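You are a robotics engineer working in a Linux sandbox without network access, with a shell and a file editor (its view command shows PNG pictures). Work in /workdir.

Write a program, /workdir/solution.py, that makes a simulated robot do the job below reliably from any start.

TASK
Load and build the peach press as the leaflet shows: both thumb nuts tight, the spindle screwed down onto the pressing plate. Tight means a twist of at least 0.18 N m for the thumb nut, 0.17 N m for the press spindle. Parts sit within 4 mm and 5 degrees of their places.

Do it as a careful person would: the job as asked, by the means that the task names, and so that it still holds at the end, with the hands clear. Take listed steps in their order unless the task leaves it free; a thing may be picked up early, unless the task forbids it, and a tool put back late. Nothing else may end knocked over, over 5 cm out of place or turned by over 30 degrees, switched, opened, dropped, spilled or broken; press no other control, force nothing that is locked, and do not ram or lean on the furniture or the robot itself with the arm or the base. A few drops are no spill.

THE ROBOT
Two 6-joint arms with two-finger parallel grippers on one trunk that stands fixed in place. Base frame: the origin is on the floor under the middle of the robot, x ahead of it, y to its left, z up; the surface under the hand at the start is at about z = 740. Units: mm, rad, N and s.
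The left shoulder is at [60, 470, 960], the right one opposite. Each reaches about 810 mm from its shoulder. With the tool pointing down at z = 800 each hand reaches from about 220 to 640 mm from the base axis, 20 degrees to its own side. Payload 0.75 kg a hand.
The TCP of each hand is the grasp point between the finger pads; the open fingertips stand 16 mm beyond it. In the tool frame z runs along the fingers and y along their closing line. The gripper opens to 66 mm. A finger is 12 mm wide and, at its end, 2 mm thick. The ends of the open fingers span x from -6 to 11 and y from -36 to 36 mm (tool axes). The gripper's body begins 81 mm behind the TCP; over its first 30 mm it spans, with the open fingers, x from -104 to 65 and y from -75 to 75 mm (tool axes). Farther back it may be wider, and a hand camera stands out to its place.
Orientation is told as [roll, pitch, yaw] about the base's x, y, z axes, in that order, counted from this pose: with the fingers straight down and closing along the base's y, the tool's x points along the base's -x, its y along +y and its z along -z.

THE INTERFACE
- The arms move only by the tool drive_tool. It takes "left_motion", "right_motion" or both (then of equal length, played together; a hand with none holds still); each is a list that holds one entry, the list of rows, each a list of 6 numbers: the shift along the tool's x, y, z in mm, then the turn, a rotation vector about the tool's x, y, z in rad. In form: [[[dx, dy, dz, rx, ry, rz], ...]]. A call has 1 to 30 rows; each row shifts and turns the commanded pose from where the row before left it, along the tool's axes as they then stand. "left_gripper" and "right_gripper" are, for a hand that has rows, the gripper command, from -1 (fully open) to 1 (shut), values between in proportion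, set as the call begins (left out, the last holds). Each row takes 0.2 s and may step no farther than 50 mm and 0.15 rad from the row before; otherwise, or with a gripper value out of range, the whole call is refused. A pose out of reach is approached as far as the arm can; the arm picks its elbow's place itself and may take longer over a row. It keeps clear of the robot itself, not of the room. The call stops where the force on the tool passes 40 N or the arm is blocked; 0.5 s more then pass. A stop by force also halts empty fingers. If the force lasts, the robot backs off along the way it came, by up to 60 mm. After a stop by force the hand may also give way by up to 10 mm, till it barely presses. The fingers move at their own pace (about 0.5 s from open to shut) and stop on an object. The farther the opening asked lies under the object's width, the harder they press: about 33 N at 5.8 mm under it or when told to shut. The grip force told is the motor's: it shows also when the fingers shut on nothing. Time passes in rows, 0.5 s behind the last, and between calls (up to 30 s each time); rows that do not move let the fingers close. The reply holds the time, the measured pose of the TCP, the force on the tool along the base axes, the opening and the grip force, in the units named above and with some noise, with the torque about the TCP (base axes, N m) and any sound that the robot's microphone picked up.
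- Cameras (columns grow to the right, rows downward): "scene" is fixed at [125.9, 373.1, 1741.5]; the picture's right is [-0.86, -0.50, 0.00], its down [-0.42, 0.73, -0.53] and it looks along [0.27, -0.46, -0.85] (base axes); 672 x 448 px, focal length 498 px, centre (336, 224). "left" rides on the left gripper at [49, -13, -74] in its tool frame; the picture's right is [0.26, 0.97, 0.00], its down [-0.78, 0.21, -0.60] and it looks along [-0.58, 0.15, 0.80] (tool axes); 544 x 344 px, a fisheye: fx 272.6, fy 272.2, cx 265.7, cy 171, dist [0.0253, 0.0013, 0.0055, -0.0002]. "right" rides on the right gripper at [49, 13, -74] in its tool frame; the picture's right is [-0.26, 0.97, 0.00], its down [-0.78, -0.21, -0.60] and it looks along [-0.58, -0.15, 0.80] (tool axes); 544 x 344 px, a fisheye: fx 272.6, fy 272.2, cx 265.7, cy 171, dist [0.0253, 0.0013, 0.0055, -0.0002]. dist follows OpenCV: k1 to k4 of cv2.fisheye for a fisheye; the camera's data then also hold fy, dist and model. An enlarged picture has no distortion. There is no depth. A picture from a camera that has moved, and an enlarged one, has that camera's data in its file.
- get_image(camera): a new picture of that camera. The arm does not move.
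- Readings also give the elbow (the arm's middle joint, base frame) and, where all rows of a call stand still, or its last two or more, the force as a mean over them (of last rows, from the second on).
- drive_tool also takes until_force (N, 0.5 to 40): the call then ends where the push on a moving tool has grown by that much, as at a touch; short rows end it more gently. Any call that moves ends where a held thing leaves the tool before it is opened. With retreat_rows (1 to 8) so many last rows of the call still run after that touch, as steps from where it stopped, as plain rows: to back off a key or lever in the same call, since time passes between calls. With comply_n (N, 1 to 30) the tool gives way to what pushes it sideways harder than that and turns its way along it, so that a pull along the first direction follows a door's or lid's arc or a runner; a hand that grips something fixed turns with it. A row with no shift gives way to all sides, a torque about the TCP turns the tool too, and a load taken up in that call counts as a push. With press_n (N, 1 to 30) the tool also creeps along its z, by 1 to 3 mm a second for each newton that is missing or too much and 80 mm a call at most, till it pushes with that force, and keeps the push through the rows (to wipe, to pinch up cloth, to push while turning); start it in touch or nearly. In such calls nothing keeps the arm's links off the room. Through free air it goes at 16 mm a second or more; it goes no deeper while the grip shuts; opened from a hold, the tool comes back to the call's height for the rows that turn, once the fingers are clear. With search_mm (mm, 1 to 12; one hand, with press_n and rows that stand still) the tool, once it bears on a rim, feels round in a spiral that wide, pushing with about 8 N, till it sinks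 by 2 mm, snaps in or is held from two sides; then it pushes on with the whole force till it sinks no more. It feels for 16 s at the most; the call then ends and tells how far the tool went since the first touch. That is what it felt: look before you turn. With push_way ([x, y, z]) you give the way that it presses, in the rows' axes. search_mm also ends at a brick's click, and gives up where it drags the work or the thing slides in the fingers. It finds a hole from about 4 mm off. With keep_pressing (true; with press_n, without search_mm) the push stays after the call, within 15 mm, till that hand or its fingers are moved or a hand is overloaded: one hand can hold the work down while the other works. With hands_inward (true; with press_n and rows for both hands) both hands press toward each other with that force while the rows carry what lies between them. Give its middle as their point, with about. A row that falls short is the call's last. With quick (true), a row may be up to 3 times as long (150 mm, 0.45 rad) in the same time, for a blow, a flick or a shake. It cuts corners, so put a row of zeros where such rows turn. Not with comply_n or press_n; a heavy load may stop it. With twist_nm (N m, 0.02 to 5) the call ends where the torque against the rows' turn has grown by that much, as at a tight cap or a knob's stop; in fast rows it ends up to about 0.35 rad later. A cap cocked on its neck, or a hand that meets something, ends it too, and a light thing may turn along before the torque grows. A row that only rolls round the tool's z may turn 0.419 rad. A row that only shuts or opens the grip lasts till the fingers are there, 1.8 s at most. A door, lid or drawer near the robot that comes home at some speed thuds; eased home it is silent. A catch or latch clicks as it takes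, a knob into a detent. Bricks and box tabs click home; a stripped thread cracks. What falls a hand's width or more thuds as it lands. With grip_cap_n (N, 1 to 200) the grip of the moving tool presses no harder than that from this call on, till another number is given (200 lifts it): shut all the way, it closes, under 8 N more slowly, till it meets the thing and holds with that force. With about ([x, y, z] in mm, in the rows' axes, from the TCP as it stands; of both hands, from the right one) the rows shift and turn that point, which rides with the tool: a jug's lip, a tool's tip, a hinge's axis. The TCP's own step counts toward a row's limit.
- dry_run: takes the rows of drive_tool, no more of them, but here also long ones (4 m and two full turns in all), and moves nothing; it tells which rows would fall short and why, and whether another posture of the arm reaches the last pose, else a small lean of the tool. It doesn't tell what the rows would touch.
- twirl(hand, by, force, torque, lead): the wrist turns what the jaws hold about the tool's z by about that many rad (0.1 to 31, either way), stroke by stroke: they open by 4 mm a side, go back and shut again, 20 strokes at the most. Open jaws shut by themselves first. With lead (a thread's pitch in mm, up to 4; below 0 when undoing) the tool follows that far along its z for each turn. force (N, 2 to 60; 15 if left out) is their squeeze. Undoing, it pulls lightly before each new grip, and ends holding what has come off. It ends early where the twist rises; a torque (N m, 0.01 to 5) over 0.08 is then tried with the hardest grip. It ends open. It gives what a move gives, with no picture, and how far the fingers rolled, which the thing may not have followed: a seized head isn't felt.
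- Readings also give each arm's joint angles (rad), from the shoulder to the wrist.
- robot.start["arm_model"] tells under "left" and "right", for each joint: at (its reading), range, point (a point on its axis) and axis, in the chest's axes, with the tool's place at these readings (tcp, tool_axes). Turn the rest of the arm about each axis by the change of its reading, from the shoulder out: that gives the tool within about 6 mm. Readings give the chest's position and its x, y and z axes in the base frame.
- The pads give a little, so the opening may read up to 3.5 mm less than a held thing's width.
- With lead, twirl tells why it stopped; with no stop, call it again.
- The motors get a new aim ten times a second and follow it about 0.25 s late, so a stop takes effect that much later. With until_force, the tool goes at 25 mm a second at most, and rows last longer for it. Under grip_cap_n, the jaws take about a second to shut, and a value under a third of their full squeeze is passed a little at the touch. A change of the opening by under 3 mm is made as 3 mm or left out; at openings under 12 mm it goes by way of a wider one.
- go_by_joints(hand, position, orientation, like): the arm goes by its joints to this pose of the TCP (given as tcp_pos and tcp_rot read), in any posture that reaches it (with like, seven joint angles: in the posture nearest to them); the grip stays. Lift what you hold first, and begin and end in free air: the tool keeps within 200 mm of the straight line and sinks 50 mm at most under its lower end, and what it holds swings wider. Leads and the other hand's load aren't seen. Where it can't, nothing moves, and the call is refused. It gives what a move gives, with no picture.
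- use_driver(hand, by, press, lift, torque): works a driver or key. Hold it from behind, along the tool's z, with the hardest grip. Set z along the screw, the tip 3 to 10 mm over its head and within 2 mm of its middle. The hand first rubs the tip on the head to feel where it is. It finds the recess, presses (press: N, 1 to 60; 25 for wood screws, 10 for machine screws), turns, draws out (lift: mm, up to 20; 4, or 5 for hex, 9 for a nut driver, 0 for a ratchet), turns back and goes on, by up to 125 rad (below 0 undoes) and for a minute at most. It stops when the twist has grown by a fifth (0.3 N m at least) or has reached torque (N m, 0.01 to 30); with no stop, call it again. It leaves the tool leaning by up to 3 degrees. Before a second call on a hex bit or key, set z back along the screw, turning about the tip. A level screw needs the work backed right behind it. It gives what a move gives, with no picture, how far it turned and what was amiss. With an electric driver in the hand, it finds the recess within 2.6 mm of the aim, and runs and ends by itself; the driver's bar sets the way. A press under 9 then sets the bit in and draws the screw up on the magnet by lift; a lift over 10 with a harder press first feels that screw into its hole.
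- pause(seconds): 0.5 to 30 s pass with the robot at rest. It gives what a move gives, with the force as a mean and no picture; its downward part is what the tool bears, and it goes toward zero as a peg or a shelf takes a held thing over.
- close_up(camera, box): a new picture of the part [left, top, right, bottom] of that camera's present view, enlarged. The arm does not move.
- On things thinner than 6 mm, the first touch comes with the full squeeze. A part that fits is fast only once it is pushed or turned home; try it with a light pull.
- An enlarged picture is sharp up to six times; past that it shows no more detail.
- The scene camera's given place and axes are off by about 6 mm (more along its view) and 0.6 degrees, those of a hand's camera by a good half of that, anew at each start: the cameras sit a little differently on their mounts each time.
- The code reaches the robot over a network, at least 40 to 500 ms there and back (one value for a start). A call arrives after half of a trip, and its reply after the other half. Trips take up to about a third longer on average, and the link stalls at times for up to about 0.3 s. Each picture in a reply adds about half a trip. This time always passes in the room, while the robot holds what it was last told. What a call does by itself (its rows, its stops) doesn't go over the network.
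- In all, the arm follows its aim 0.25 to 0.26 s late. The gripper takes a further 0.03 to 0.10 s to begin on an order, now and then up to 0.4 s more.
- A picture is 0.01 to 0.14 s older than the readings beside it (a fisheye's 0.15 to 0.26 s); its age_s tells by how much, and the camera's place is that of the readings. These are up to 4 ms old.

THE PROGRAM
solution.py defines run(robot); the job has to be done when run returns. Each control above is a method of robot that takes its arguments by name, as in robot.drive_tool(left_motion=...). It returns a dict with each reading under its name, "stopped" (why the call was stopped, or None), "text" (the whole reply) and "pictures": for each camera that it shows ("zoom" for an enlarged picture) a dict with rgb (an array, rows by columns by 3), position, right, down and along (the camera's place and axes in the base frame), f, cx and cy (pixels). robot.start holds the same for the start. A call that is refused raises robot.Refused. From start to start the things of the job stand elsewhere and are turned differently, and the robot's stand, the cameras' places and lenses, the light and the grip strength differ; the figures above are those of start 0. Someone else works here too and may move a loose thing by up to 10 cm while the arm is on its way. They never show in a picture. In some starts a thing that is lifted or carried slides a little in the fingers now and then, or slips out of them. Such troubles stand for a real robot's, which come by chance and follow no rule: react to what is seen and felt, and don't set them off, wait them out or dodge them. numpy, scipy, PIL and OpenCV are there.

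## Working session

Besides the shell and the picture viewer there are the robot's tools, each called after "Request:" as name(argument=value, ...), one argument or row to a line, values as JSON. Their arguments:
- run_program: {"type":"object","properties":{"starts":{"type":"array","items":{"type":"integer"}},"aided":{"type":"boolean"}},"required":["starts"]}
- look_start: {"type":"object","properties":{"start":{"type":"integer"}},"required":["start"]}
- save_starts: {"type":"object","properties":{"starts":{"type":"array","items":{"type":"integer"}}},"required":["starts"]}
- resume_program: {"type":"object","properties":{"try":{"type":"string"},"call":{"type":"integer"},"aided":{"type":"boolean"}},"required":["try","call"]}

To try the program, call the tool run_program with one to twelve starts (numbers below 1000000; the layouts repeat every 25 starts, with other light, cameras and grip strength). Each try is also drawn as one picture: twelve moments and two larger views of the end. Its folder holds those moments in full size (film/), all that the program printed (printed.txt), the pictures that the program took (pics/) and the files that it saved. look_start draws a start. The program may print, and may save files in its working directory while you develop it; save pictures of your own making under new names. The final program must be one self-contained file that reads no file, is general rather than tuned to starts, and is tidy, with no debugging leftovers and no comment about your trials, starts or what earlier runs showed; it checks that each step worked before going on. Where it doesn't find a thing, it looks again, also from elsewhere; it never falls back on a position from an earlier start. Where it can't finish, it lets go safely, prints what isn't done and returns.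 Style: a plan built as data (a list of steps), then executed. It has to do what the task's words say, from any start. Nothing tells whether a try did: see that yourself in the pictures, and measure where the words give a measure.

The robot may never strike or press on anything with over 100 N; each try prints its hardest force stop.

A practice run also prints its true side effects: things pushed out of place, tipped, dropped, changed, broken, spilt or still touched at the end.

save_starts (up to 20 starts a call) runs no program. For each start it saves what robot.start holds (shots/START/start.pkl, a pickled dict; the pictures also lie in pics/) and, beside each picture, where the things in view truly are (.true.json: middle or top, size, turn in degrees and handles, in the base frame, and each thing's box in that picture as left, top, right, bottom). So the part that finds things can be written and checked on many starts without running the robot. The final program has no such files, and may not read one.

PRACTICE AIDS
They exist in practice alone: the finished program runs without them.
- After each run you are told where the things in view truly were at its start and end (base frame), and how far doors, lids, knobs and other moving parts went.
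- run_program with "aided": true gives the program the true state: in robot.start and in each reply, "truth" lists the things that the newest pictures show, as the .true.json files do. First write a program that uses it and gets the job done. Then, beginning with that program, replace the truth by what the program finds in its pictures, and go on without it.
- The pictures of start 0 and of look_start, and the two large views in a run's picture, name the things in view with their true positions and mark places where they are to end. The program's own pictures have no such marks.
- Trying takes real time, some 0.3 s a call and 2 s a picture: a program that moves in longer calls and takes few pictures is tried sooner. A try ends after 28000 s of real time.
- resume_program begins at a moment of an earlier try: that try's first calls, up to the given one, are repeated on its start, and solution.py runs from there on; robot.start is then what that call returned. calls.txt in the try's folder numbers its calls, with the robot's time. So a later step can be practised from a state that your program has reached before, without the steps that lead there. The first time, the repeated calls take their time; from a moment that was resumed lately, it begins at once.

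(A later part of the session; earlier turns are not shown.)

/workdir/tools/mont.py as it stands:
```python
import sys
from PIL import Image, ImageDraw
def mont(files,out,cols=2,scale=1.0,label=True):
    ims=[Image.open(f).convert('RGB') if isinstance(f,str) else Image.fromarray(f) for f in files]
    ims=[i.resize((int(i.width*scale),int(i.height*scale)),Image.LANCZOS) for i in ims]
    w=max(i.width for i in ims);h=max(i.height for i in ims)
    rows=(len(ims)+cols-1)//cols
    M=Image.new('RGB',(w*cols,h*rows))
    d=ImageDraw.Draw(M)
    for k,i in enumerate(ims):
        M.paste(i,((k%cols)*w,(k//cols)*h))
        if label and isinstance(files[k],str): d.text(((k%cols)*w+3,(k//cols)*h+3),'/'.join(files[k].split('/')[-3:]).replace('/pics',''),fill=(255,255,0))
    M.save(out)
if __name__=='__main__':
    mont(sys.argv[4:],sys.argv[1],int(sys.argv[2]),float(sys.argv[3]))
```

```bash
cd /workdir && grep -v "examine" runs/056_start60/log.txt | awk -F'[][ ]' '$2>=484 && $2<=700' | cut -c1-190 | grep -v "measure_load" | head -40;  awk '$1>=545 && $1<=572' runs/056_start60/trace.txt | cut -c1-150 | grep -v settle
```

```text
[486 636s 782]   ~ look pressing(329,-137,862,-176,0)
[486 636s 783]   measure PRESS e0.69 p0.77 s0.54 moved [-0.3  0.8  0.3] [ 0.4 -0.   0.3] truth [-9.8  4.7  0.8]
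[513 658s 811]   ~ look sleeve(327,-137,789,31,0) pressing(327,-138,821,-175,1)
[519 665s 819]   ~ look pressing(329,-138,820,-176,0)
[519 665s 819]   measure PRESS e0.75 p0.61 s0.54 moved [ 0.7  0.7 -0.8] [ 0.5 -0.2 -0.5] truth [-9.9  5.5 -0.3]
[519 665s 820]   is_seated PRESSER e0.81 p0.39 s0.71 moved [ 1.5 -0.3  0. ] [ 0.1 -0.2 -0. ] truth [-9.6  4.  -1.3]
[519 665s 820] == 9 cross bar onto the studs
[523 672s 825]   recheck BAR e0.87 p1.00 s1.00 moved [-1.4  1.3 -0.4] [ 0.  -0.  -0.3] truth [-10.9   5.1  -0.4]
[524 674s 826]   grip left 0.0 25.5 tilt 41 q [-0.64, 0.94, 1.07, -0.72, 0.53, 0.92]
[542 710s 858]   recheck BAR e0.95 p1.00 s0.77 moved [-0.6  1.2 -0.2] [ 0.8 -0.1 -0.1] truth [-10.3   5.5  -0.2]
[557 726s 868]   grip left 29.6 32.9 tilt 29 q [-0.69, 1.16, 0.72, -0.31, 0.74, -2.71]
[560 730s 876] !! drive_tool ['stops so far: 1, the hardest at 40 N', 'stopped in row 3 (left hand): the force on the tool passed its limit at 40 N (the readings are from after the stop); th
[560 730s 876] >> The left arm was stopped on its way.
[562 733s 879] !! drive_tool ['stops so far: 2, the hardest at 40 N', 'stopped in row 8 (left hand): the arm was blocked; the commanded pose is now the measured one']
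[562 733s 879] >> The left arm was stopped on its way.
[565 739s 885] !! drive_tool ['stops so far: 3, the hardest at 40 N', 'stopped in row 10 (left hand): the force on the tool passed its limit at 40 N (the readings are from after the stop); t
[565 739s 885] >> The left arm was stopped on its way.
[565 739s 885] >> cross bar: the left arm has no clear way
[567 742s 888] !! drive_tool ['stops so far: 4, the hardest at 40 N', 'stopped in row 4 (left hand): the force on the tool passed its limit at 40 N (the readings are from after the stop); th
[567 742s 888] >> The left arm was stopped on its way.
[585 770s 916]   recheck BAR e0.95 p0.99 s0.75 moved [0.4 0.4 0.6] [0.3 1.4 0. ] truth [-10.9   5.1   1.5]
[587 772s 917] >> cross bar: looking for it again
[596 785s 929]   recheck BAR e0.91 p1.00 s0.79 moved [-0.8 -0.5  1. ] [-0.9  0.4 -0. ] truth [-11.8   5.4   1. ]
[603 793s 934]   grip left 29.3 33.2 tilt 0 q [-0.73, 0.49, 1.98, -0.08, 0.61, 0.27]
[617 809s 950]   recheck BAR e0.92 p0.95 s0.79 moved [-0.8 -0.1  0.6] [-0.1  0.8  0. ] truth [-10.5   5.    0.2]
[624 823s 959]   recheck BAR e0.84 p1.00 s0.91 moved [ 0.1  0.4 -1.6] [-0.  -0.  -0.2] truth [-10.2   4.6  -1.6]
[639 837s 967] >> cross bar: no hold, trying again
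[648 847s 974]   recheck BAR e0.85 p1.00 s0.91 moved [-1.3  0.2 -1.7] [ 0.3 -0.1 -0. ] truth [-10.2   4.8  -1.7]
[664 863s 984]   grip right 29.6 32.7 tilt 15 q [1.17, 0.93, 1.13, -0.07, 0.79, 0.11]
[669 870s 992]   ~ look bar(327,-139,902,-142,0)
[671 872s 995]   measure PRESS e0.76 p0.50 s0.24 moved [-0.8 -0.9  0.5] [ 0.3  0.1 -0.3] truth [-9.8  4.7  1. ]
[687 889s 1034]   ~ look pressing(329,-139,820,-176,0) bar(328,-139,865,-143,1)
[692 896s 1042]   ~ look bar(329,-139,863,-143,0)
[692 896s 1042]   measure PRESS e0.74 p0.66 s0.45 moved [ 0.8 -0.2 -0.6] [ 0.2 -0.1  0.6] truth [-9.3  5.  -0.1]
[692 896s 1043]   is_seated BAR e0.91 p1.00 s0.83 moved [ 0.2  0.8 -0.5] [ 0.6 -0.2 -0.1] truth [-9.   5.1 -1.2]
[692 896s 1043] == 10 first thumb nut, tight
[697 902s 1048]   recheck NUT e0.78 p0.87 s1.00 moved [ 0.8 -1.5 -0. ] [ 0.  -0.1  0. ] truth [-7.1  5.1  0.5]
557 726 l grip<grasp<pick 1 [564.0, -0.0, 768.7] [0.69, 1.16, 0.71, 0.31, 0.74, 2.71] F [-1, 1, 0] o 29.6 
558 727 l follow<straight<pick 6 [562.6, 2.8, 779.8] [0.69, 1.14, 0.7, 0.29, 0.79, 2.74] F [14, -11, -8] o 29.6 
559 728 l follow<travel<hover 3 [560.7, 4.1, 787.8] [0.69, 1.13, 0.7, 0.28, 0.82, 2.75] F [0, 1, -8] o 29.6 
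560 730 l follow<travel<hover 28 [559.4, 2.2, 789.3] [0.69, 1.13, 0.7, 0.29, 0.82, 2.74] F [7, -6, -2] o 29.6 STOP
561 731 l take_aim<travel<hover J [559.5, 1.5, 789.6] [0.69, 1.13, 0.7, 0.3, 0.82, 2.73] F [-6, 4, -2] o 29.6 
562 733 l follow<travel<hover 9 [548.2, 9.1, 795.7] [0.69, 1.12, 0.67, 0.27, 0.94, 2.77] F [5, -5, -2] o 29.6 STOP
563 734 l take_aim<travel<hover J [549.7, 7.5, 800.1] [0.69, 1.12, 0.65, 0.27, 0.95, 2.77] F [6, -5, -2] o 29.6 
564 737 l follow<travel<hover 13 [545.1, 7.8, 914.4] [0.69, 1.05, 0.4, 0.24, 1.27, 2.84] F [-14, 12, -4] o 29.6 
565 739 l follow<travel<hover 30 [515.2, 12.0, 870.3] [0.7, 1.09, 0.45, 0.3, 1.35, 2.62] F [2, -1, -3] o 29.6 STOP
566 740 l take_aim<travel<hover J [515.7, 10.8, 873.4] [0.7, 1.09, 0.44, 0.3, 1.35, 2.61] F [6, -5, -2] o 29.6 
567 742 l follow<travel<hover 30 [504.1, 17.8, 849.0] [0.71, 1.09, 0.51, 0.29, 1.35, 2.44] F [-10, 7, -2] o 29.6 STOP
568 743 l take_aim<travel<hover J [504.9, 16.4, 850.3] [0.71, 1.09, 0.51, 0.29, 1.35, 2.44] F [4, -2, -3] o 29.6 
569 744 l follow<travel<hover 5 [503.1, 17.9, 881.0] [0.71, 1.08, 0.43, 0.28, 1.44, 2.46] F [-14, 13, -4] o 29.6 
570 751 l follow<travel<hover 30 [419.8, 97.6, 856.5] [0.76, 0.84, 0.95, 0.1, 1.55, 0.83] F [13, -12, -5] o 29.6 
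571 755 l follow<travel<hover 19 [359.7, 165.4, 856.1] [0.8, 0.68, 1.29, -0.02, 1.6, -0.15] F [10, -9, -5] o 29.6 
572 758 l follow<travel<hover 9 [360.4, 163.6, 781.9] [0.8, 0.81, 1.33, -0.02, 1.43, -0.13] F [-4, 4, 0] o 29.6 
```

View /workdir/runs/056_start60/film.png

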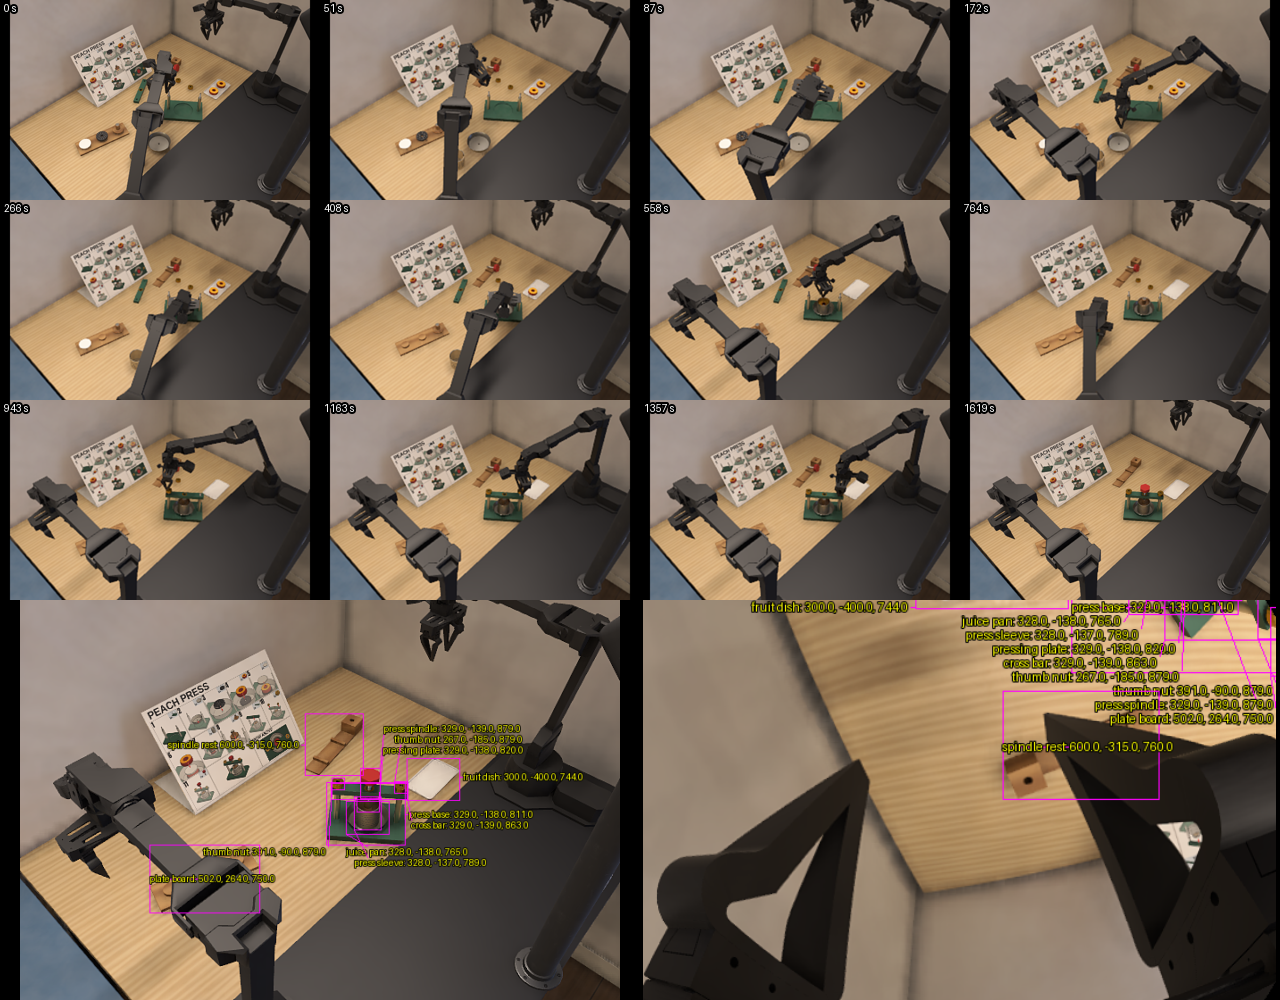

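```bash
cd /workdir && sed -n '/== 6 second/,/== 10/p' runs/056_start69/log.txt | grep -v "examine\|measure_load" | cut -c1-170 | head -40; for s in 51 59 60 63 64 66; do echo "-- $s"; grep "ring1" runs/056_start$s/log.txt | grep -o "^\[[0-9]*\|ring1([-0-9,]*)" | tr '\n' ' '; done
```

```text
[295 452s 524] == 6 second peach ring
[301 462s 531]   recheck RING e0.92 p0.78 s1.00 moved [0.5 0.2 0.1] [0.2 0.  0. ] truth [ 5.3 -5.3 -0.9]
[313 477s 541]   grip right 48.5 4.1 tilt 24 q [0.72, 0.93, 1.15, -0.01, 1.48, -0.01]
[320 490s 557]   ~ look ring1(351,115,814,76,3)
[322 492s 560]   ~ look ring1(351,115,813,76,3)
[322 492s 560]   measure PRESS e0.72 p0.50 s0.26 moved [ 0.4  0.7 -0.4] [-0.   0.  -0.8] truth [ 5.  -6.7 -1.9]
[339 507s 575]   ~ look ring1(348,113,796,76,2)
[344 513s 582]   ~ look ring1(348,114,793,76,0) divider(347,115,782,-70,0)
[344 513s 582]   measure PRESS e0.68 p0.54 s0.41 moved [ 0.2  0.1 -0.1] [0.1 0.  0. ] truth [ 8.  -5.6  0.4]
[344 513s 582]   is_seated RING e0.92 p0.46 s1.00 moved [ 0.7 -0.5 -1. ] [ 0.5  0.3 -0. ] truth [ 7.4 -4.9 -1.1]
[344 513s 582] == 7 sleeve over the stack
[349 525s 591]   recheck SLEEVE e0.86 p1.00 s0.93 moved [2.1 0.6 0.9] [ 0.2 -0.  -0. ] truth [13.9 -4.   0.9]
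[362 539s 599]   grip left 1.9 32.5 tilt 1 q [-0.37, 0.18, 2.31, 0.02, 0.72, 0.14]
[368 547s 610]   measure PRESS e0.74 p0.51 s0.25 moved [-0.6  0.2  1.4] [ 0.3 -0.1  0. ] truth [ 8.4 -6.2  1.9]
[373 552s 618]   measure PRESS e0.72 p0.38 s0.32 moved [-0.2 -0.2  1.3] [0.1 0.  0.1] truth [ 8.4 -6.3  1.8]
[410 586s 673]   ~ look drain(348,114,760,122,0) sleeve(347,114,792,-132,1) ring1(349,112,793,78,0) divider(347,113,782,-68,0) ring0(347,115,772,38,0)
[417 594s 682]   ~ look drain(348,115,760,122,0) sleeve(349,116,789,-133,0) divider(348,116,782,-66,0) ring0(348,116,772,38,0)
[417 594s 683]   measure PRESS e0.49 p0.64 s0.43 moved [ 1.6 -1.2  0.8] [ 0.2  0.  -0.4] truth [ 8.7 -4.3  1.3]
[417 594s 683]   is_seated SLEEVE e0.95 p1.00 s0.73 moved [ 0.5  1.3 -1.5] [0.2 0.1 0. ] truth [ 8.2 -5.1 -0.7]
[417 594s 683] == 8 pressing plate into the sleeve
[421 603s 689]   ~ look ring1(350,119,793,83,0)
[421 603s 689]   recheck PRESSER e0.87 p0.94 s1.00 moved [-0.9  1.   0.4] [-0.   0.3 -0. ] truth [10.2 -8.2 -0.1]
[437 619s 699]   grip left 20.5 32.9 tilt 13 q [-0.39, 0.98, 0.87, -0.07, 1.15, -2.73]
[444 632s 712]   ~ look pressing(350,117,867,107,1)
[446 634s 715]   ~ look pressing(349,117,867,107,1)
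[446 634s 715]   measure PRESS e0.65 p0.74 s0.30 moved [-0.6 -0.7  0.8] [0.2 0.  0.4] truth [ 9.7 -4.4  1.3]
[466 653s 740]   ~ look sleeve(349,115,789,-134,0) pressing(349,116,822,107,1)
[477 665s 755]   ~ look sleeve(348,116,789,-134,0) pressing(348,115,820,107,0)
[477 665s 755]   measure PRESS e0.79 p0.72 s0.49 moved [-0.4  0.8 -0.5] [ 0.4  0.2 -0.2] truth [ 9.2 -4.9 -0. ]
[477 665s 756]   is_seated PRESSER e0.92 p0.74 s1.00 moved [ 0.7 -0.4 -0.1] [-0.4  0.2  0. ] truth [ 8.5 -5.6 -1.2]
[477 665s 756] == 9 cross bar onto the studs
[482 676s 764]   recheck BAR e0.84 p1.00 s0.71 moved [ 0.  -1.2 -0.8] [-0.1  0.3 -0.1] truth [ 6.  -8.2 -0.8]
[483 678s 765]   grip right 0.0 25.7 tilt 48 q [0.52, 0.96, 1.12, 0.96, 0.49, -1.21]
[499 702s 786]   recheck BAR e0.90 p1.00 s0.59 moved [-1.  -0.   0.2] [ 0.1  0.9 -0.4] truth [ 6.3 -8.1 -1.2]
[500 704s 787]   grip right 0.0 25.7 tilt 34 q [0.74, 0.89, 1.11, -0.44, 0.67, 0.86]
[517 732s 812]   recheck BAR e0.90 p0.96 s1.00 moved [-0.6 -0.4 -1.2] [-0.2 -0.1 -0.1] truth [ 5.5 -7.7 -1.2]
[536 751s 824]   grip right 29.4 33.3 tilt 42 q [0.78, 1.17, 0.79, -0.78, 1.0, -1.57]
[537 753s 826] !! drive_tool ['stopped in row 6 (right hand): the held thing left the tool; the commanded pose is now the measured one']
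[537 753s 826] >> cross bar: the cross bar slipped out of the fingers
[539 755s 828] >> cross bar: looking for it again
-- 51
[434 ring1(343,-112,790,-109,0) [439 ring1(345,-110,793,-109,2) [441 ring1(345,-109,793,-109,2) [537 ring1(346,-110,812,-30,1) [539 ring1(346,-109,812,-30,1) [549 ring1(345,-109,795,-29,2) [556 ring1(346,-109,793,-29,0) [610 ring1(346,-110,793,-31,0) [665 ring1(347,-111,793,-31,0) [671 ring1(346,-110,793,-31,0) [735 ring1(341,-117,793,-31,0) [894 ring1(342,-117,793,-31,0) -- 59
[237 ring1(303,-43,793,2,3) [239 ring1(303,-44,792,2,3) [319 ring1(299,-44,809,2,4) [335 ring1(300,-44,794,2,1) [340 ring1(300,-45,793,2,0) [387 ring1(299,-44,793,1,0) [443 ring1(299,-43,793,1,0) [529 ring1(299,-44,793,1,0) -- 60
[207 ring1(328,-136,787,-79,3) [209 ring1(328,-136,786,-79,3) [230 ring1(327,-137,798,-79,5) [232 ring1(326,-137,797,-79,5) [313 ring1(327,-140,813,-50,1) [327 ring1(329,-138,796,-49,2) [332 ring1(328,-138,793,-49,0) [409 ring1(329,-139,793,-47,0) [427 ring1(328,-140,793,-47,0) [457 ring1(330,-138,793,-47,0) [887 ring1(330,-138,793,-48,0) -- 63
[310 ring1(361,-78,795,-19,0) [313 ring1(360,-78,794,-19,0) [386 ring1(359,-76,811,-124,1) [388 ring1(360,-76,811,-124,1) [398 ring1(358,-76,794,-124,2) [403 ring1(358,-76,793,-124,0) [421 ring1(361,-76,815,146,0) [423 ring1(361,-76,814,146,0) [434 ring1(359,-75,797,146,1) [440 ring1(356,-75,793,145,0) [458 ring1(360,-74,817,145,1) [460 ring1(360,-74,818,145,1) [469 ring1(360,-76,795,145,2) [474 ring1(361,-75,793,145,0) [539 ring1(362,-76,793,144,0) [548 ring1(361,-75,793,144,0) [588 ring1(361,-76,793,144,0) -- 64
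[228 ring1(374,-59,795,-175,0) [231 ring1(373,-60,794,-175,0) [317 ring1(375,-58,820,-25,0) [337 ring1(374,-59,794,-22,1) [342 ring1(374,-59,793,-23,0) [543 ring1(374,-60,793,-22,0) -- 66
[269 ring1(376,-69,792,-84,0) [271 ring1(376,-69,791,-84,1) [362 ring1(378,-69,814,-113,0) [381 ring1(377,-68,794,-112,0) [386 ring1(377,-68,793,-112,0) [440 ring1(375,-66,793,-114,0) [451 ring1(375,-67,793,-115,0) 
```

```bash
cd /workdir && ls runs/056_start69 | grep -v "^ov\|^state" ; ls runs/056_start69/pics | head -5; tail -3 runs/056_start69/calls.txt | cut -c1-200; cat runs/056_start69/printed.txt | head; awk '$1>=400 && $1<=417' runs/056_start69/trace.txt | cut -c1-140; sed -n 60,198p src/d_arm.py
```

```text
calls.txt
film
film.png
fits.pkl
log.txt
pics
printed.txt
solution.py
survey.pkl
trace.txt
000_left.json
000_left.png
000_right.json
000_right.png
000_scene.json
1183 1662.9 s drive_tool
1184 1666.0 s drive_tool
1185 1666.8 s drive_tool
400 577 l settle<lower<set_in 1 [341.4, 96.1, 852.5] [0.94, 0.56, 1.45, -0.04, 1.19, 0.45] F [4, -4, 0] o 1.6 
401 578 l settle<lower<set_in 1 [339.9, 96.7, 848.4] [0.94, 0.56, 1.47, -0.04, 1.17, 0.43] F [2, -4, 0] o 1.6 
402 579 l settle<lower<set_in 1 [340.4, 96.0, 848.1] [0.94, 0.56, 1.47, -0.04, 1.17, 0.43] F [3, -4, 1] o 1.6 
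403 580 l settle<lower<set_in 1 [340.2, 96.5, 845.4] [0.94, 0.56, 1.48, -0.04, 1.15, 0.42] F [3, -4, 0] o 1.6 
404 581 l settle<lower<set_in 4 [339.6, 98.6, 835.6] [0.94, 0.59, 1.48, -0.05, 1.15, 0.42] F [-3, 6, -4] o 1.6 
405 582 l settle<lower<set_in 1 [339.2, 97.5, 837.8] [0.94, 0.59, 1.47, -0.04, 1.17, 0.42] F [-2, 4, -2] o 1.6 
406 583 l settle<lower<set_in 1 [340.0, 96.7, 839.1] [0.94, 0.59, 1.46, -0.04, 1.17, 0.43] F [-3, 7, -3] o 1.6 
407 584 l settle<lower<set_in 1 [341.2, 95.2, 839.4] [0.94, 0.59, 1.46, -0.04, 1.16, 0.43] F [2, -2, 1] o 1.6 
408 585 l settle<lower<set_in 1 [340.5, 96.7, 833.8] [0.94, 0.59, 1.48, -0.04, 1.13, 0.43] F [4, -4, -1] o 1.6 
411 588 l settle<set_in<try_seat 1 [340.4, 96.9, 833.7] [0.94, 0.59, 1.48, -0.05, 1.13, 0.42] F [2, -4, 0] o 1.6 
412 588 l settle<set_in<try_seat 1 [339.4, 96.5, 833.8] [0.94, 0.59, 1.48, -0.04, 1.13, 0.41] F [2, -3, 0] o 1.6 
413 589 l grip<let_go<set_in 1 [339.4, 96.6, 833.7] [0.95, 0.59, 1.48, -0.04, 1.13, 0.41] F [2, -2, -1] o 12.6 
414 592 l follow<straight<let_go 9 [338.2, 96.6, 877.4] [0.95, 0.52, 1.43, -0.04, 1.26, 0.41] F [0, 0, -6] o 12.6 
415 593 l grip<let_go<set_in 1 [338.4, 96.7, 877.7] [0.95, 0.52, 1.43, -0.04, 1.25, 0.42] F [3, -4, 2] o 65.9 
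    def correct(self, errors):
        """Takes on errors of the joints, the shoulder and the camera's mount, in units of ERROR_SIZES."""
        joints, root, mount = np.reshape(errors, (3, 6)) * ERROR_SIZES
        self.errors, self.offsets, self.root = np.array(errors), joints, self.given_root @ pose_of(root)
        self.mount = shift(*mount[:3]) @ self.given_mount @ pose_of(np.r_[0, 0, 0, mount[3:]])

    def look(self, points=None):
        """A picture, taken at rest, that holds the points; without points, a wide one of the table below."""
        for _ in range(4):
            before = self.tool()
            self.read(self.robot.pause(seconds=0.5))
            if length(before[:3, 3] - self.tool()[:3, 3]) < 0.8:
                break
        box = [116, 0, 416, 110] if points is None else self.box_around(points)
        return View(self.robot.close_up(camera=self.side, box=box)['pictures']['zoom'], self)

    def box_around(self, points):
        seen = carry(invert(self.tool() @ self.mount), points)
        rays = np.clip(seen[:, :2] / np.maximum(seen[:, 2:], 10), -1.1, 1.1)
        middle, half = (rays.min(0) + rays.max(0)) / 2, max(np.ptp(rays, axis=0).max() / 2, 0.17)
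        ends = middle + np.array([[-half, 0], [half, 0]])
        angle = np.arctan(length(ends))[:, None]
        bent = angle * (1 + sum(k * angle ** (2 * i + 2) for i, k in enumerate(self.lens['dist'])))
        pixels = unit(ends) * bent * [self.lens['f'], self.lens['fy']] + [self.lens['cx'], self.lens['cy']]
        height, width = self.lens['rgb'].shape[:2]
        row = int(np.clip(pixels[:, 1].mean(), 20, height - 20))
        return [int(np.clip(pixels[0, 0], 0, width - 60)), row - 20, int(np.clip(pixels[1, 0], 60, width)), row + 20]

    def take_aim(self):
        """Makes the commanded pose known again. The hand has to be in free air."""
        self.aim = self.joints + self.sag
        tool = self.given_tool(self.aim)
        angles = Rotation.from_matrix((tool @ DOWN)[:3, :3]).as_euler('xyz')
        self.read(self.robot.go_by_joints(hand=self.side, position=tool[:3, 3].tolist(),
                                          orientation=angles.tolist(), like=list(self.readings)))
        self.aim_known = True

    def steps(self, aims):
        tools = self.given_tool(aims)
        return step_of(invert(tools[:-1]) @ tools[1:])

    def short_rows(self, aims):
        """Splits the steps between aims that are longer than a row may be."""
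        aims = np.vstack([self.aim, aims])
        steps = self.steps(aims)
        rolling = length(steps[:, 3:5]) < 1e-5
        sizes = np.maximum(length(steps[:, :3]) / 48, length(steps[:, 3:]) / np.where(rolling, 0.41, 0.145))
        return np.vstack([np.linspace(start, end, int(size) + 2)[1:]
                          for start, end, size in zip(aims, aims[1:], sizes)])

    def drive(self, aims, **options):
        """Commands one row for each set of joint angles; tells whether all of them ran."""
        aims = self.short_rows(aims)
        for first in range(0, len(aims), 30):
            batch = np.vstack([self.aim, aims[first:first + 30]])
            rows = np.round(self.steps(batch), 7).tolist()
            reply = self.read(self.robot.drive_tool(**{self.side + '_motion': [rows]}, **options))
            self.aim = batch[-1]
            if reply['stopped'] or any('out of reach' in key for key in reply):
                self.aim, self.aim_known = self.joints, False
                if self.held and 'left the tool' in str(reply['stopped']):
                    raise Slipped(f'the {self.drop(fallen=True).name} slipped out of the fingers')
                return False
        return True

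    def drop(self, fallen=False):
        """Stops counting the held thing as part of the hand."""
        thing, self.held = self.held, None
        thing.pose, thing.fallen = self.tool() @ self.in_hand, thing.fallen or fallen
        return thing

    def relax(self):
        """Takes the push off whatever the hand touches."""
        self.drive(np.array([(self.aim + self.joints + self.sag) / 2, self.joints + self.sag]))

    def grip(self, opening, squeeze=200.0):
        command = {self.side + '_gripper': float(np.clip(1 - 2 * opening / OPEN, -1, 1))}
        self.drive(np.array([self.aim] * (1 if squeeze > 30 else 8)), grip_cap_n=squeeze, **command)

    def roll(self, angle, feed=0.0, stride=0.4, **options):
        """Turns the tool about its z, while it goes forward by `feed` mm."""
        share = np.linspace(0, 1, int(abs(angle) / stride) + 2)[1:]
        tools = self.given_tool(self.aim) @ shift(z=share * feed) @ turn('z', share * angle)
        return self.drive(arm_joints(self.given_root, tools), **options)

    def twist(self):
        """The torque that opposes a forward roll, with the wrist's friction in it."""
        return -self.torque @ self.tool()[:3, 2]

    def follow(self, path, pace=30.0, **options):
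        """Runs through joint angles at about `pace` mm a row, leading each joint by its friction."""
        path = np.vstack([self.joints, path])
        moving = np.clip(np.diff(path, axis=0) / (0.05 * DEG), -1, 1)
        aims = np.vstack([self.aim, path[1:] + self.sag + moving * FRICTION_BAND])
        steps = self.steps(aims)
        spent = np.cumsum(np.r_[0, np.maximum(length(steps[:, :3]), 300 * length(steps[:, 3:])) + 1e-6])
        marks = np.linspace(0, spent[-1], int(spent[-1] / pace) + 2)[1:]
        rows = np.stack([np.interp(marks, spent, column) for column in aims.T], -1)
        if not self.drive(np.vstack([rows, rows[-1]]), **options):
            return False
        sliding = (np.abs(moving[-1]) == 1) & (np.abs(path[-1] - path[len(path) * 2 // 3 - 1]) > FRICTION_BAND)
        self.sag += sliding * 0.6 * np.clip(path[-1] - self.joints, -0.7 * DEG, 0.7 * DEG)
        return True

    def straight(self, goal, pace=15.0, **options):
        """Moves the tool along a straight line."""
        step = step_of(invert(self.tool()) @ goal)
        count = int(max(length(step[:3]), 200 * length(step[3:])) / 10) + 1
        return self.follow(self.solve(between(self.tool(), goal, count)), pace, **options)

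    def settle(self, goal, riding=np.eye(4), across=0.5, upright=1.0, spin=2 * DEG, tries=10):
        """Brings a frame that rides with the tool to the goal, by the lightest joints that can do it."""
        scale = np.array([across, across, upright, 1.2 * DEG, 1.2 * DEG, spin])

        def miss(joints):
            now = self.tool(joints) @ riding
            return np.concatenate([goal[:3, 3] - now[..., :3, 3], step_of(goal @ invert(now))[..., 3:]], -1) / scale

        def size(error):
            return max(length(error[:2]), abs(error[2]), length(error[3:]))

        for _ in range(tries):
            error = miss(self.joints)
            if size(error) < 1 and abs(self.aim - self.joints - self.sag)[1] < FRICTION_BAND[1] / 2:
                return True
            slope = (error - miss(self.joints + 1e-4 * np.eye(6))).T / 1e-4
            for used in FINE_JOINTS:
                part = slope * used
                wanted = np.linalg.solve(part.T @ part + np.eye(6) / (3 * DEG) ** 2, part.T @ error)
                if size(error - part @ wanted) < 0.85:
                    break
            wanted *= min(1, 2 * DEG / np.abs(wanted).max())
            reversing = (wanted * (self.aim - self.joints - self.sag) < 0) & (np.abs(wanted) > 0.05 * DEG)
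            aim = self.aim + 0.7 * wanted + reversing * np.sign(wanted) * FRICTION_BAND
            before, aim[1] = self.joints[1], self.joints[1] + wanted[1] + self.sag[1]
            pulse = aim + np.sign(wanted) * FRICTION_BAND * (np.arange(6) == 1)
            if not self.drive(np.array([(self.aim + pulse) / 2, pulse, pulse, aim] if used[1] else [aim])):
                return False
            self.sag[1] += used[1] * 0.5 * np.clip(before + wanted[1] - self.joints[1], -DEG, DEG)
```

```bash
cd /workdir && sed -n '/== 7 sleeve/,/== 8/p' runs/056_start64/log.txt | cut -c1-150 | head -34; cd runs/056_start64; ls ov03[4-9]* ov04[0-6]*|tr '\n' ' '
```

```text
[342 537s 637] == 7 sleeve over the stack
[348 549s 646]   recheck SLEEVE e0.85 p1.00 s0.89 moved [-0.4 -0.9  0.6] [0.2 0.1 0. ] truth [ 6.  -3.6  0.6]
[361 565s 655]   grip left 0.0 16.8 tilt 15 q [-0.27, 0.25, 2.21, -0.43, 0.67, 1.66]
[365 572s 660]   measure_load SLEEVE e0.14 p1.00 s0.60 moved [ 3.8 -1.7  0.8] [-1.7 -1.2 -0.2] 
[365 572s 660]   measure_load SLEEVE e0.10 p1.00 s0.56 moved [-7.5  2.6  2.8] [7.2 4.9 1.7] 
[365 572s 660]   measure_load SLEEVE e0.42 p1.00 s0.25 moved [ 6.2 30.7  9.4] [40.2 -6.4  5.8] 
[365 572s 660] >> press sleeve: the press sleeve cannot be made out in the fingers
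[369 582s 667]   measure_load SLEEVE e0.00 p1.00 s0.61 moved [ 0.2  0.3 -0. ] [ 0.3 -0.1  0. ] 
[369 582s 667]   measure_load SLEEVE e0.00 p1.00 s0.47 moved [  1.7 -32.2   6.6] [-23.5  -0.6   1.5] 
[369 582s 667]   measure_load SLEEVE e0.00 p0.00 s0.00 moved [0. 0. 0.] [ 0. -0. -0.] 
[381 597s 677]   recheck SLEEVE e0.00 p1.00 s0.88 moved [-0.1 -0.7  0.3] [0. 0. 0.] 
[381 597s 677]   recheck SLEEVE e0.02 p1.00 s0.87 moved [ 7.  -4.2  1.3] [ 2.8 -0.8  0. ] 
[381 597s 677] >> press sleeve: looking for it again
[387 607s 687]   examine SLEEVE e0.29 p1.00 s0.80 moved [-0.2  2.  -1.7] [ 7.8 -0.8 -0.4] 
[387 607s 688]   examine SLEEVE e0.22 p1.00 s0.79 moved [ 2.2  7.2 -0.9] [ 6.1 -2.9  0.1] 
[387 607s 688]   examine SLEEVE e0.68 p1.00 s0.81 moved [ 1.4 -5.3  0.2] [ 0.3 -1.1 -0. ] 
[387 607s 688]   examine SLEEVE e0.74 p1.00 s0.84 moved [ 0.5 -4.9 -0.3] [-0.4 -2.4 -0. ] 
[387 607s 688]   examine SLEEVE e0.55 p1.00 s1.00 moved [ 5.2 -7.2 -3.7] [-6.7 -1.4 -0.1] 
[389 610s 690] >> press sleeve: looking for it again
[396 620s 699]   examine SLEEVE e0.12 p1.00 s0.82 moved [-1.6  1.6 -0.6] [ 1.4  4.9 -1. ] 
[396 620s 700]   examine SLEEVE e0.15 p1.00 s0.77 moved [-1.  -1.9 -2.3] [-1.6  1.5 -1.6] 
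[396 620s 700]   examine SLEEVE e0.61 p1.00 s1.00 moved [ 3.  -1.2 -2.8] [ 4.2 -1.9  0.1] 
[396 620s 700]   examine SLEEVE e0.71 p1.00 s0.81 moved [-0.2 -7.8  3.6] [-3.4 -2.4  0.4] 
[396 620s 700]   examine SLEEVE e0.63 p1.00 s0.80 moved [ 0.2 -3.5 -1. ] [ 2.4 -1.4 -0.3] 
[401 628s 706]   recheck SLEEVE e0.18 p1.00 s0.61 moved [-0.7  1.9  2.7] [0.2 1.  0. ] 
[401 628s 707]   recheck SLEEVE e0.24 p1.00 s0.69 moved [ 7.1 13.4  7.4] [12.2 -3.8  0.1] 
[401 628s 707] >> press sleeve: looking for it again
[408 643s 720]   examine SLEEVE e0.12 p1.00 s0.79 moved [2.  1.1 0.2] [-1.  -2.2  0. ] 
[408 643s 720]   examine SLEEVE e0.23 p1.00 s0.77 moved [ 2.  -2.2  0.3] [ 1.6 -2.9  0.1] 
[408 643s 720]   examine SLEEVE e0.53 p1.00 s0.94 moved [ 1.6 -2.4 -1.5] [ 3.3 -1.   0. ] 
[408 643s 721]   examine SLEEVE e0.64 p1.00 s0.84 moved [-1.6 -6.   1.2] [-2.8 -2.3 -0. ] 
[408 643s 721]   examine SLEEVE e0.49 p1.00 s1.00 moved [-3.4 -3.9 -0.2] [ 3.1 -0.2 -0.1] 
[414 652s 727]   recheck SLEEVE e0.16 p1.00 s0.79 moved [ 1.9 -1.   2.6] [ 1.7 -6.   0.1] 
[414 652s 728]   recheck SLEEVE e0.28 p1.00 s0.67 moved [-19.3   8.7  -0.7] [ 9.9 -1.1  0. ] truth [-5.8 13.1  5.5]
ov0342.jpg ov0348.jpg ov0365.jpg ov0369.jpg ov0381.jpg ov0387.jpg ov0396.jpg ov0401.jpg ov0408.jpg ov0414.jpg ov0421.jpg ov0426.jpg ov0436.jpg ov0444.jpg ov0458.jpg 
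```

```bash
cd /workdir && python tools/mont.py tmp/m.png 3 0.62 runs/056_start64/ov0{348,365,381,387,401,458}.jpg; awk '$1>=356 && $1<=366' runs/056_start64/trace.txt | cut -c1-140
```

```text
356 561 l settle<grasp<pick 4 [363.7, 333.6, 807.9] [0.26, 0.26, 2.22, 0.44, 0.68, -1.67] F [-4, 1, -2] o 19.5 
357 562 l settle<grasp<pick 1 [366.6, 333.5, 808.2] [0.26, 0.26, 2.22, 0.45, 0.66, -1.68] F [2, 0, -1] o 19.5 
358 562 l settle<grasp<pick 1 [366.3, 333.3, 808.5] [0.26, 0.26, 2.22, 0.45, 0.66, -1.68] F [-3, 0, -2] o 19.5 
359 563 l settle<grasp<pick 1 [365.4, 332.8, 808.2] [0.26, 0.26, 2.22, 0.44, 0.66, -1.67] F [1, 0, -2] o 19.5 
360 564 l settle<grasp<pick 1 [364.7, 332.9, 808.3] [0.27, 0.26, 2.22, 0.43, 0.67, -1.66] F [-2, 1, -3] o 19.5 
361 565 l grip<grasp<pick 1 [364.5, 333.3, 808.2] [0.27, 0.26, 2.21, 0.43, 0.67, -1.66] F [0, 0, -3] o 0.0 
362 567 l follow<straight<pick 5 [362.3, 334.3, 833.1] [0.27, 0.18, 2.21, 0.38, 0.74, -1.6] F [-1, 0, -6] o 0.0 
363 571 l follow<travel<hover 16 [405.2, -41.2, 883.4] [0.96, 0.91, 0.72, 0.06, 1.29, -0.28] F [-11, 17, -2] o 0.0 
366 575 l follow<travel<hover 4 [405.6, -40.5, 892.2] [0.96, 0.92, 0.68, 0.06, 1.33, -0.27] F [-4, 6, -5] o 0.0 
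```

View /workdir/tmp/m.png

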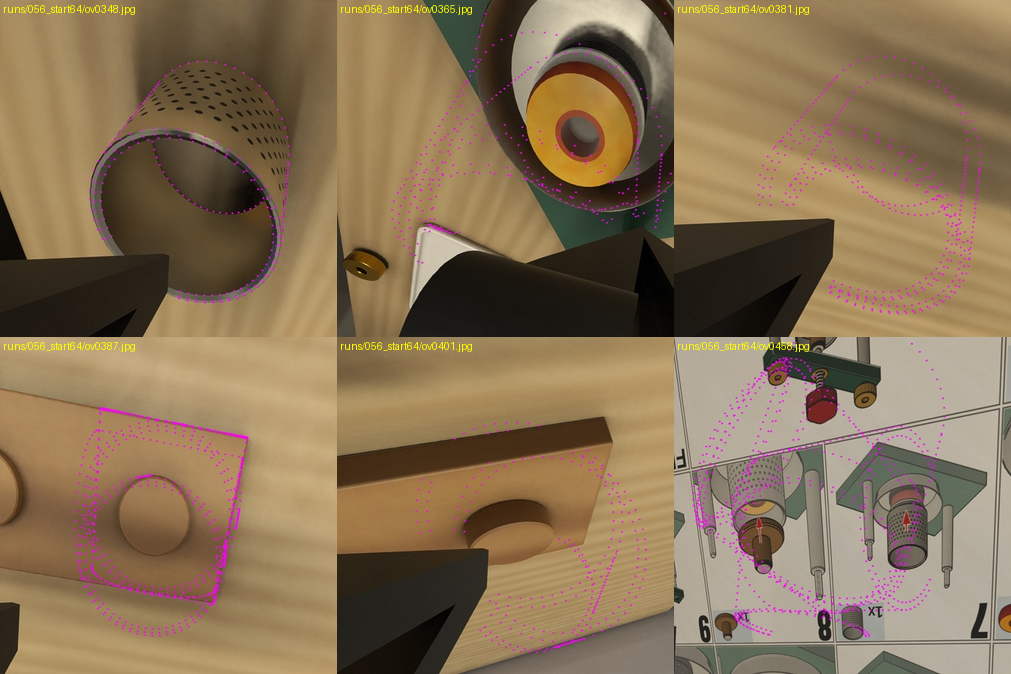

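```bash
cd /workdir && sed -n '/== 7 sleeve/,/== 8/p' runs/056_start64/log.txt | cut -c1-150 | tail -n +35 | grep -v "examine" | head -16; awk '$1>=346 && $1<=355' runs/056_start64/trace.txt | cut -c1-120;  awk '$1>=470 && $1<=505' runs/056_start64/trace.txt | grep "grip<grasp" | cut -c1-120; for k in '2 juice' '7 sleeve'; do echo $k; for d in runs/04[0-9]_* runs/05*; do [ -f $d/log.txt ] && sed -n "/== $k/,/is_seated/p" $d/log.txt | grep " grip " | awk '{print $6"/"$7}'; done | sort -n | tr '\n' ' ' ; echo; done
```

```text
[414 652s 728] >> press sleeve: looking for it again
[426 675s 747]   recheck SLEEVE e0.05 p1.00 s0.80 moved [ 2.5  1.4 -1.9] [ 0.2  3.2 -0. ] 
[426 675s 747]   recheck SLEEVE e0.12 p1.00 s0.72 moved [ -6.5 -21.6  -1.2] [-8.1 13.4 -2.1] 
[426 675s 747] >> press sleeve: looking for it again
[436 700s 775] >> press sleeve: the press sleeve is out of reach
[438 704s 777] >> press sleeve: looking for it again
[444 712s 787] >> press sleeve: the press sleeve is out of reach
[446 716s 789] >> press sleeve: looking for it again
[492 818s 934]   recheck SLEEVE e0.78 p1.00 s0.90 moved [-0.1  0.3  0.8] [ 0.3 -0.  -0. ] truth [ 5.9 -3.2  0.8]
[503 831s 942]   grip left 3.1 20.6 tilt 16 q [-0.47, 0.28, 2.18, -0.45, 0.69, 1.7]
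[507 838s 949]   ~ look sleeve(371,-57,849,-68,1)
[507 838s 949]   measure_load SLEEVE e0.85 p1.00 s0.60 moved [0.2 0.3 0.8] [ 0.  -0.2 -0.2] truth [ 5.2 -3.8 -0.2]
[507 838s 949]   measure_load SLEEVE e0.87 p1.00 s0.60 moved [0.3 0.3 0.8] [ 0.  -0.2 -0.1] truth [ 5.2 -3.8 -0.2]
[509 840s 952]   ~ look sleeve(372,-57,849,-68,1)
[509 840s 952]   measure PRESS e0.72 p0.60 s0.29 moved [ 0.1 -0.7 -0.1] [-0.4 -0.2 -0.8] truth [ 4.4 -5.9  0.4]
[543 874s 998]   ~ look drain(374,-58,760,93,0) sleeve(373,-57,790,-62,0) ring1(374,-60,793,-22,0) divider(374,-58,782,16,0)
346 548 l grip<pick<try_seat 1 [368.8, 348.9, 863.1] [0.22, 0.09, 2.2, 0.37, 0.81, -1.63] F [1, 0, 3] o 65.7 
349 551 l grip<grasp<pick 1 [367.9, 348.5, 862.4] [0.22, 0.09, 2.2, 0.37, 0.81, -1.63] F [0, 1, 3] o 19.5 
350 553 l follow<straight<grasp 5 [365.7, 337.7, 833.9] [0.25, 0.18, 2.22, 0.42, 0.73, -1.66] F [2, 0, 4] o 19.5 
351 554 l settle<grasp<pick 4 [365.1, 338.6, 830.0] [0.24, 0.19, 2.22, 0.42, 0.72, -1.66] F [-1, 0, -1] o 19.5 
352 555 l settle<grasp<pick 1 [366.9, 338.3, 830.0] [0.24, 0.19, 2.22, 0.43, 0.72, -1.66] F [7, -1, 0] o 19.5 
353 556 l settle<grasp<pick 1 [365.1, 339.2, 828.2] [0.24, 0.19, 2.22, 0.43, 0.71, -1.66] F [7, -2, -2] o 19.5 
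354 558 l settle<grasp<pick 4 [362.0, 337.1, 818.8] [0.25, 0.22, 2.23, 0.43, 0.7, -1.66] F [-1, 1, -2] o 19.5 
355 559 l settle<grasp<pick 4 [363.8, 335.8, 816.5] [0.26, 0.22, 2.22, 0.44, 0.69, -1.67] F [-2, 2, -1] o 19.5 
493 820 l grip<grasp<pick 1 [346.0, 278.3, 860.6] [0.44, 0.14, 2.14, 0.36, 0.83, -1.63] F [1, 0, 2] o 19.5 
503 831 l grip<grasp<pick 1 [335.1, 267.3, 807.7] [0.47, 0.28, 2.18, 0.45, 0.69, -1.7] F [1, 0, 1] o 3.1 
2 juice
2.0/33.1 2.1/33.2 2.2/27.7 2.2/28.7 2.2/32.5 2.2/33.2 2.2/33.6 2.2/33.9 2.3/24.9 2.3/33.1 2.3/33.2 2.3/33.2 2.3/33.2 2.3/33.6 2.3/33.7 2.4/28.3 2.4/32.7 2.4/32.9 2.4/33.3 2.5/21.0 2.5/31.9 2.6/28.3 2.6/29.1 2.6/32.5 2.6/32.9 2.6/33.1 2.6/33.4 2.7/22.1 2.7/33.3 2.8/33.0 2.8/33.1 2.9/21.0 2.9/31.7 2.9/32.9 2.9/33.1 3.0/26.6 3.0/26.6 3.1/21.9 3.1/30.3 3.1/32.9 3.1/33.0 3.2/22.1 3.2/29.5 3.3/21.7 3.3/32.9 3.3/33.0 3.4/32.0 3.5/24.6 3.5/25.0 3.5/30.0 3.5/32.8 3.5/33.2 3.6/21.2 
7 sleeve
0.0/16.8 1.9/32.5 1.9/32.7 2.4/32.5 2.4/33.2 2.5/33.0 2.6/28.8 2.6/32.8 2.7/21.5 2.7/22.0 2.7/32.5 2.9/22.2 2.9/33.3 2.9/33.3 2.9/33.5 3.0/25.3 3.0/31.7 3.0/32.2 3.0/32.9 3.0/32.9 3.0/33.2 3.1/20.6 3.1/21.7 3.1/22.5 3.1/28.3 3.1/28.6 3.1/30.1 3.1/32.8 3.1/32.9 3.2/21.0 3.2/33.0 3.3/33.1 3.4/26.9 3.4/27.3 3.4/33.0 3.5/27.9 3.5/28.2 3.5/33.1 3.5/33.1 3.5/33.1 3.6/32.4 3.6/32.9 3.7/33.0 3.8/28.1 3.8/32.9 3.9/32.6 3.9/32.8 3.9/33.2 
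```

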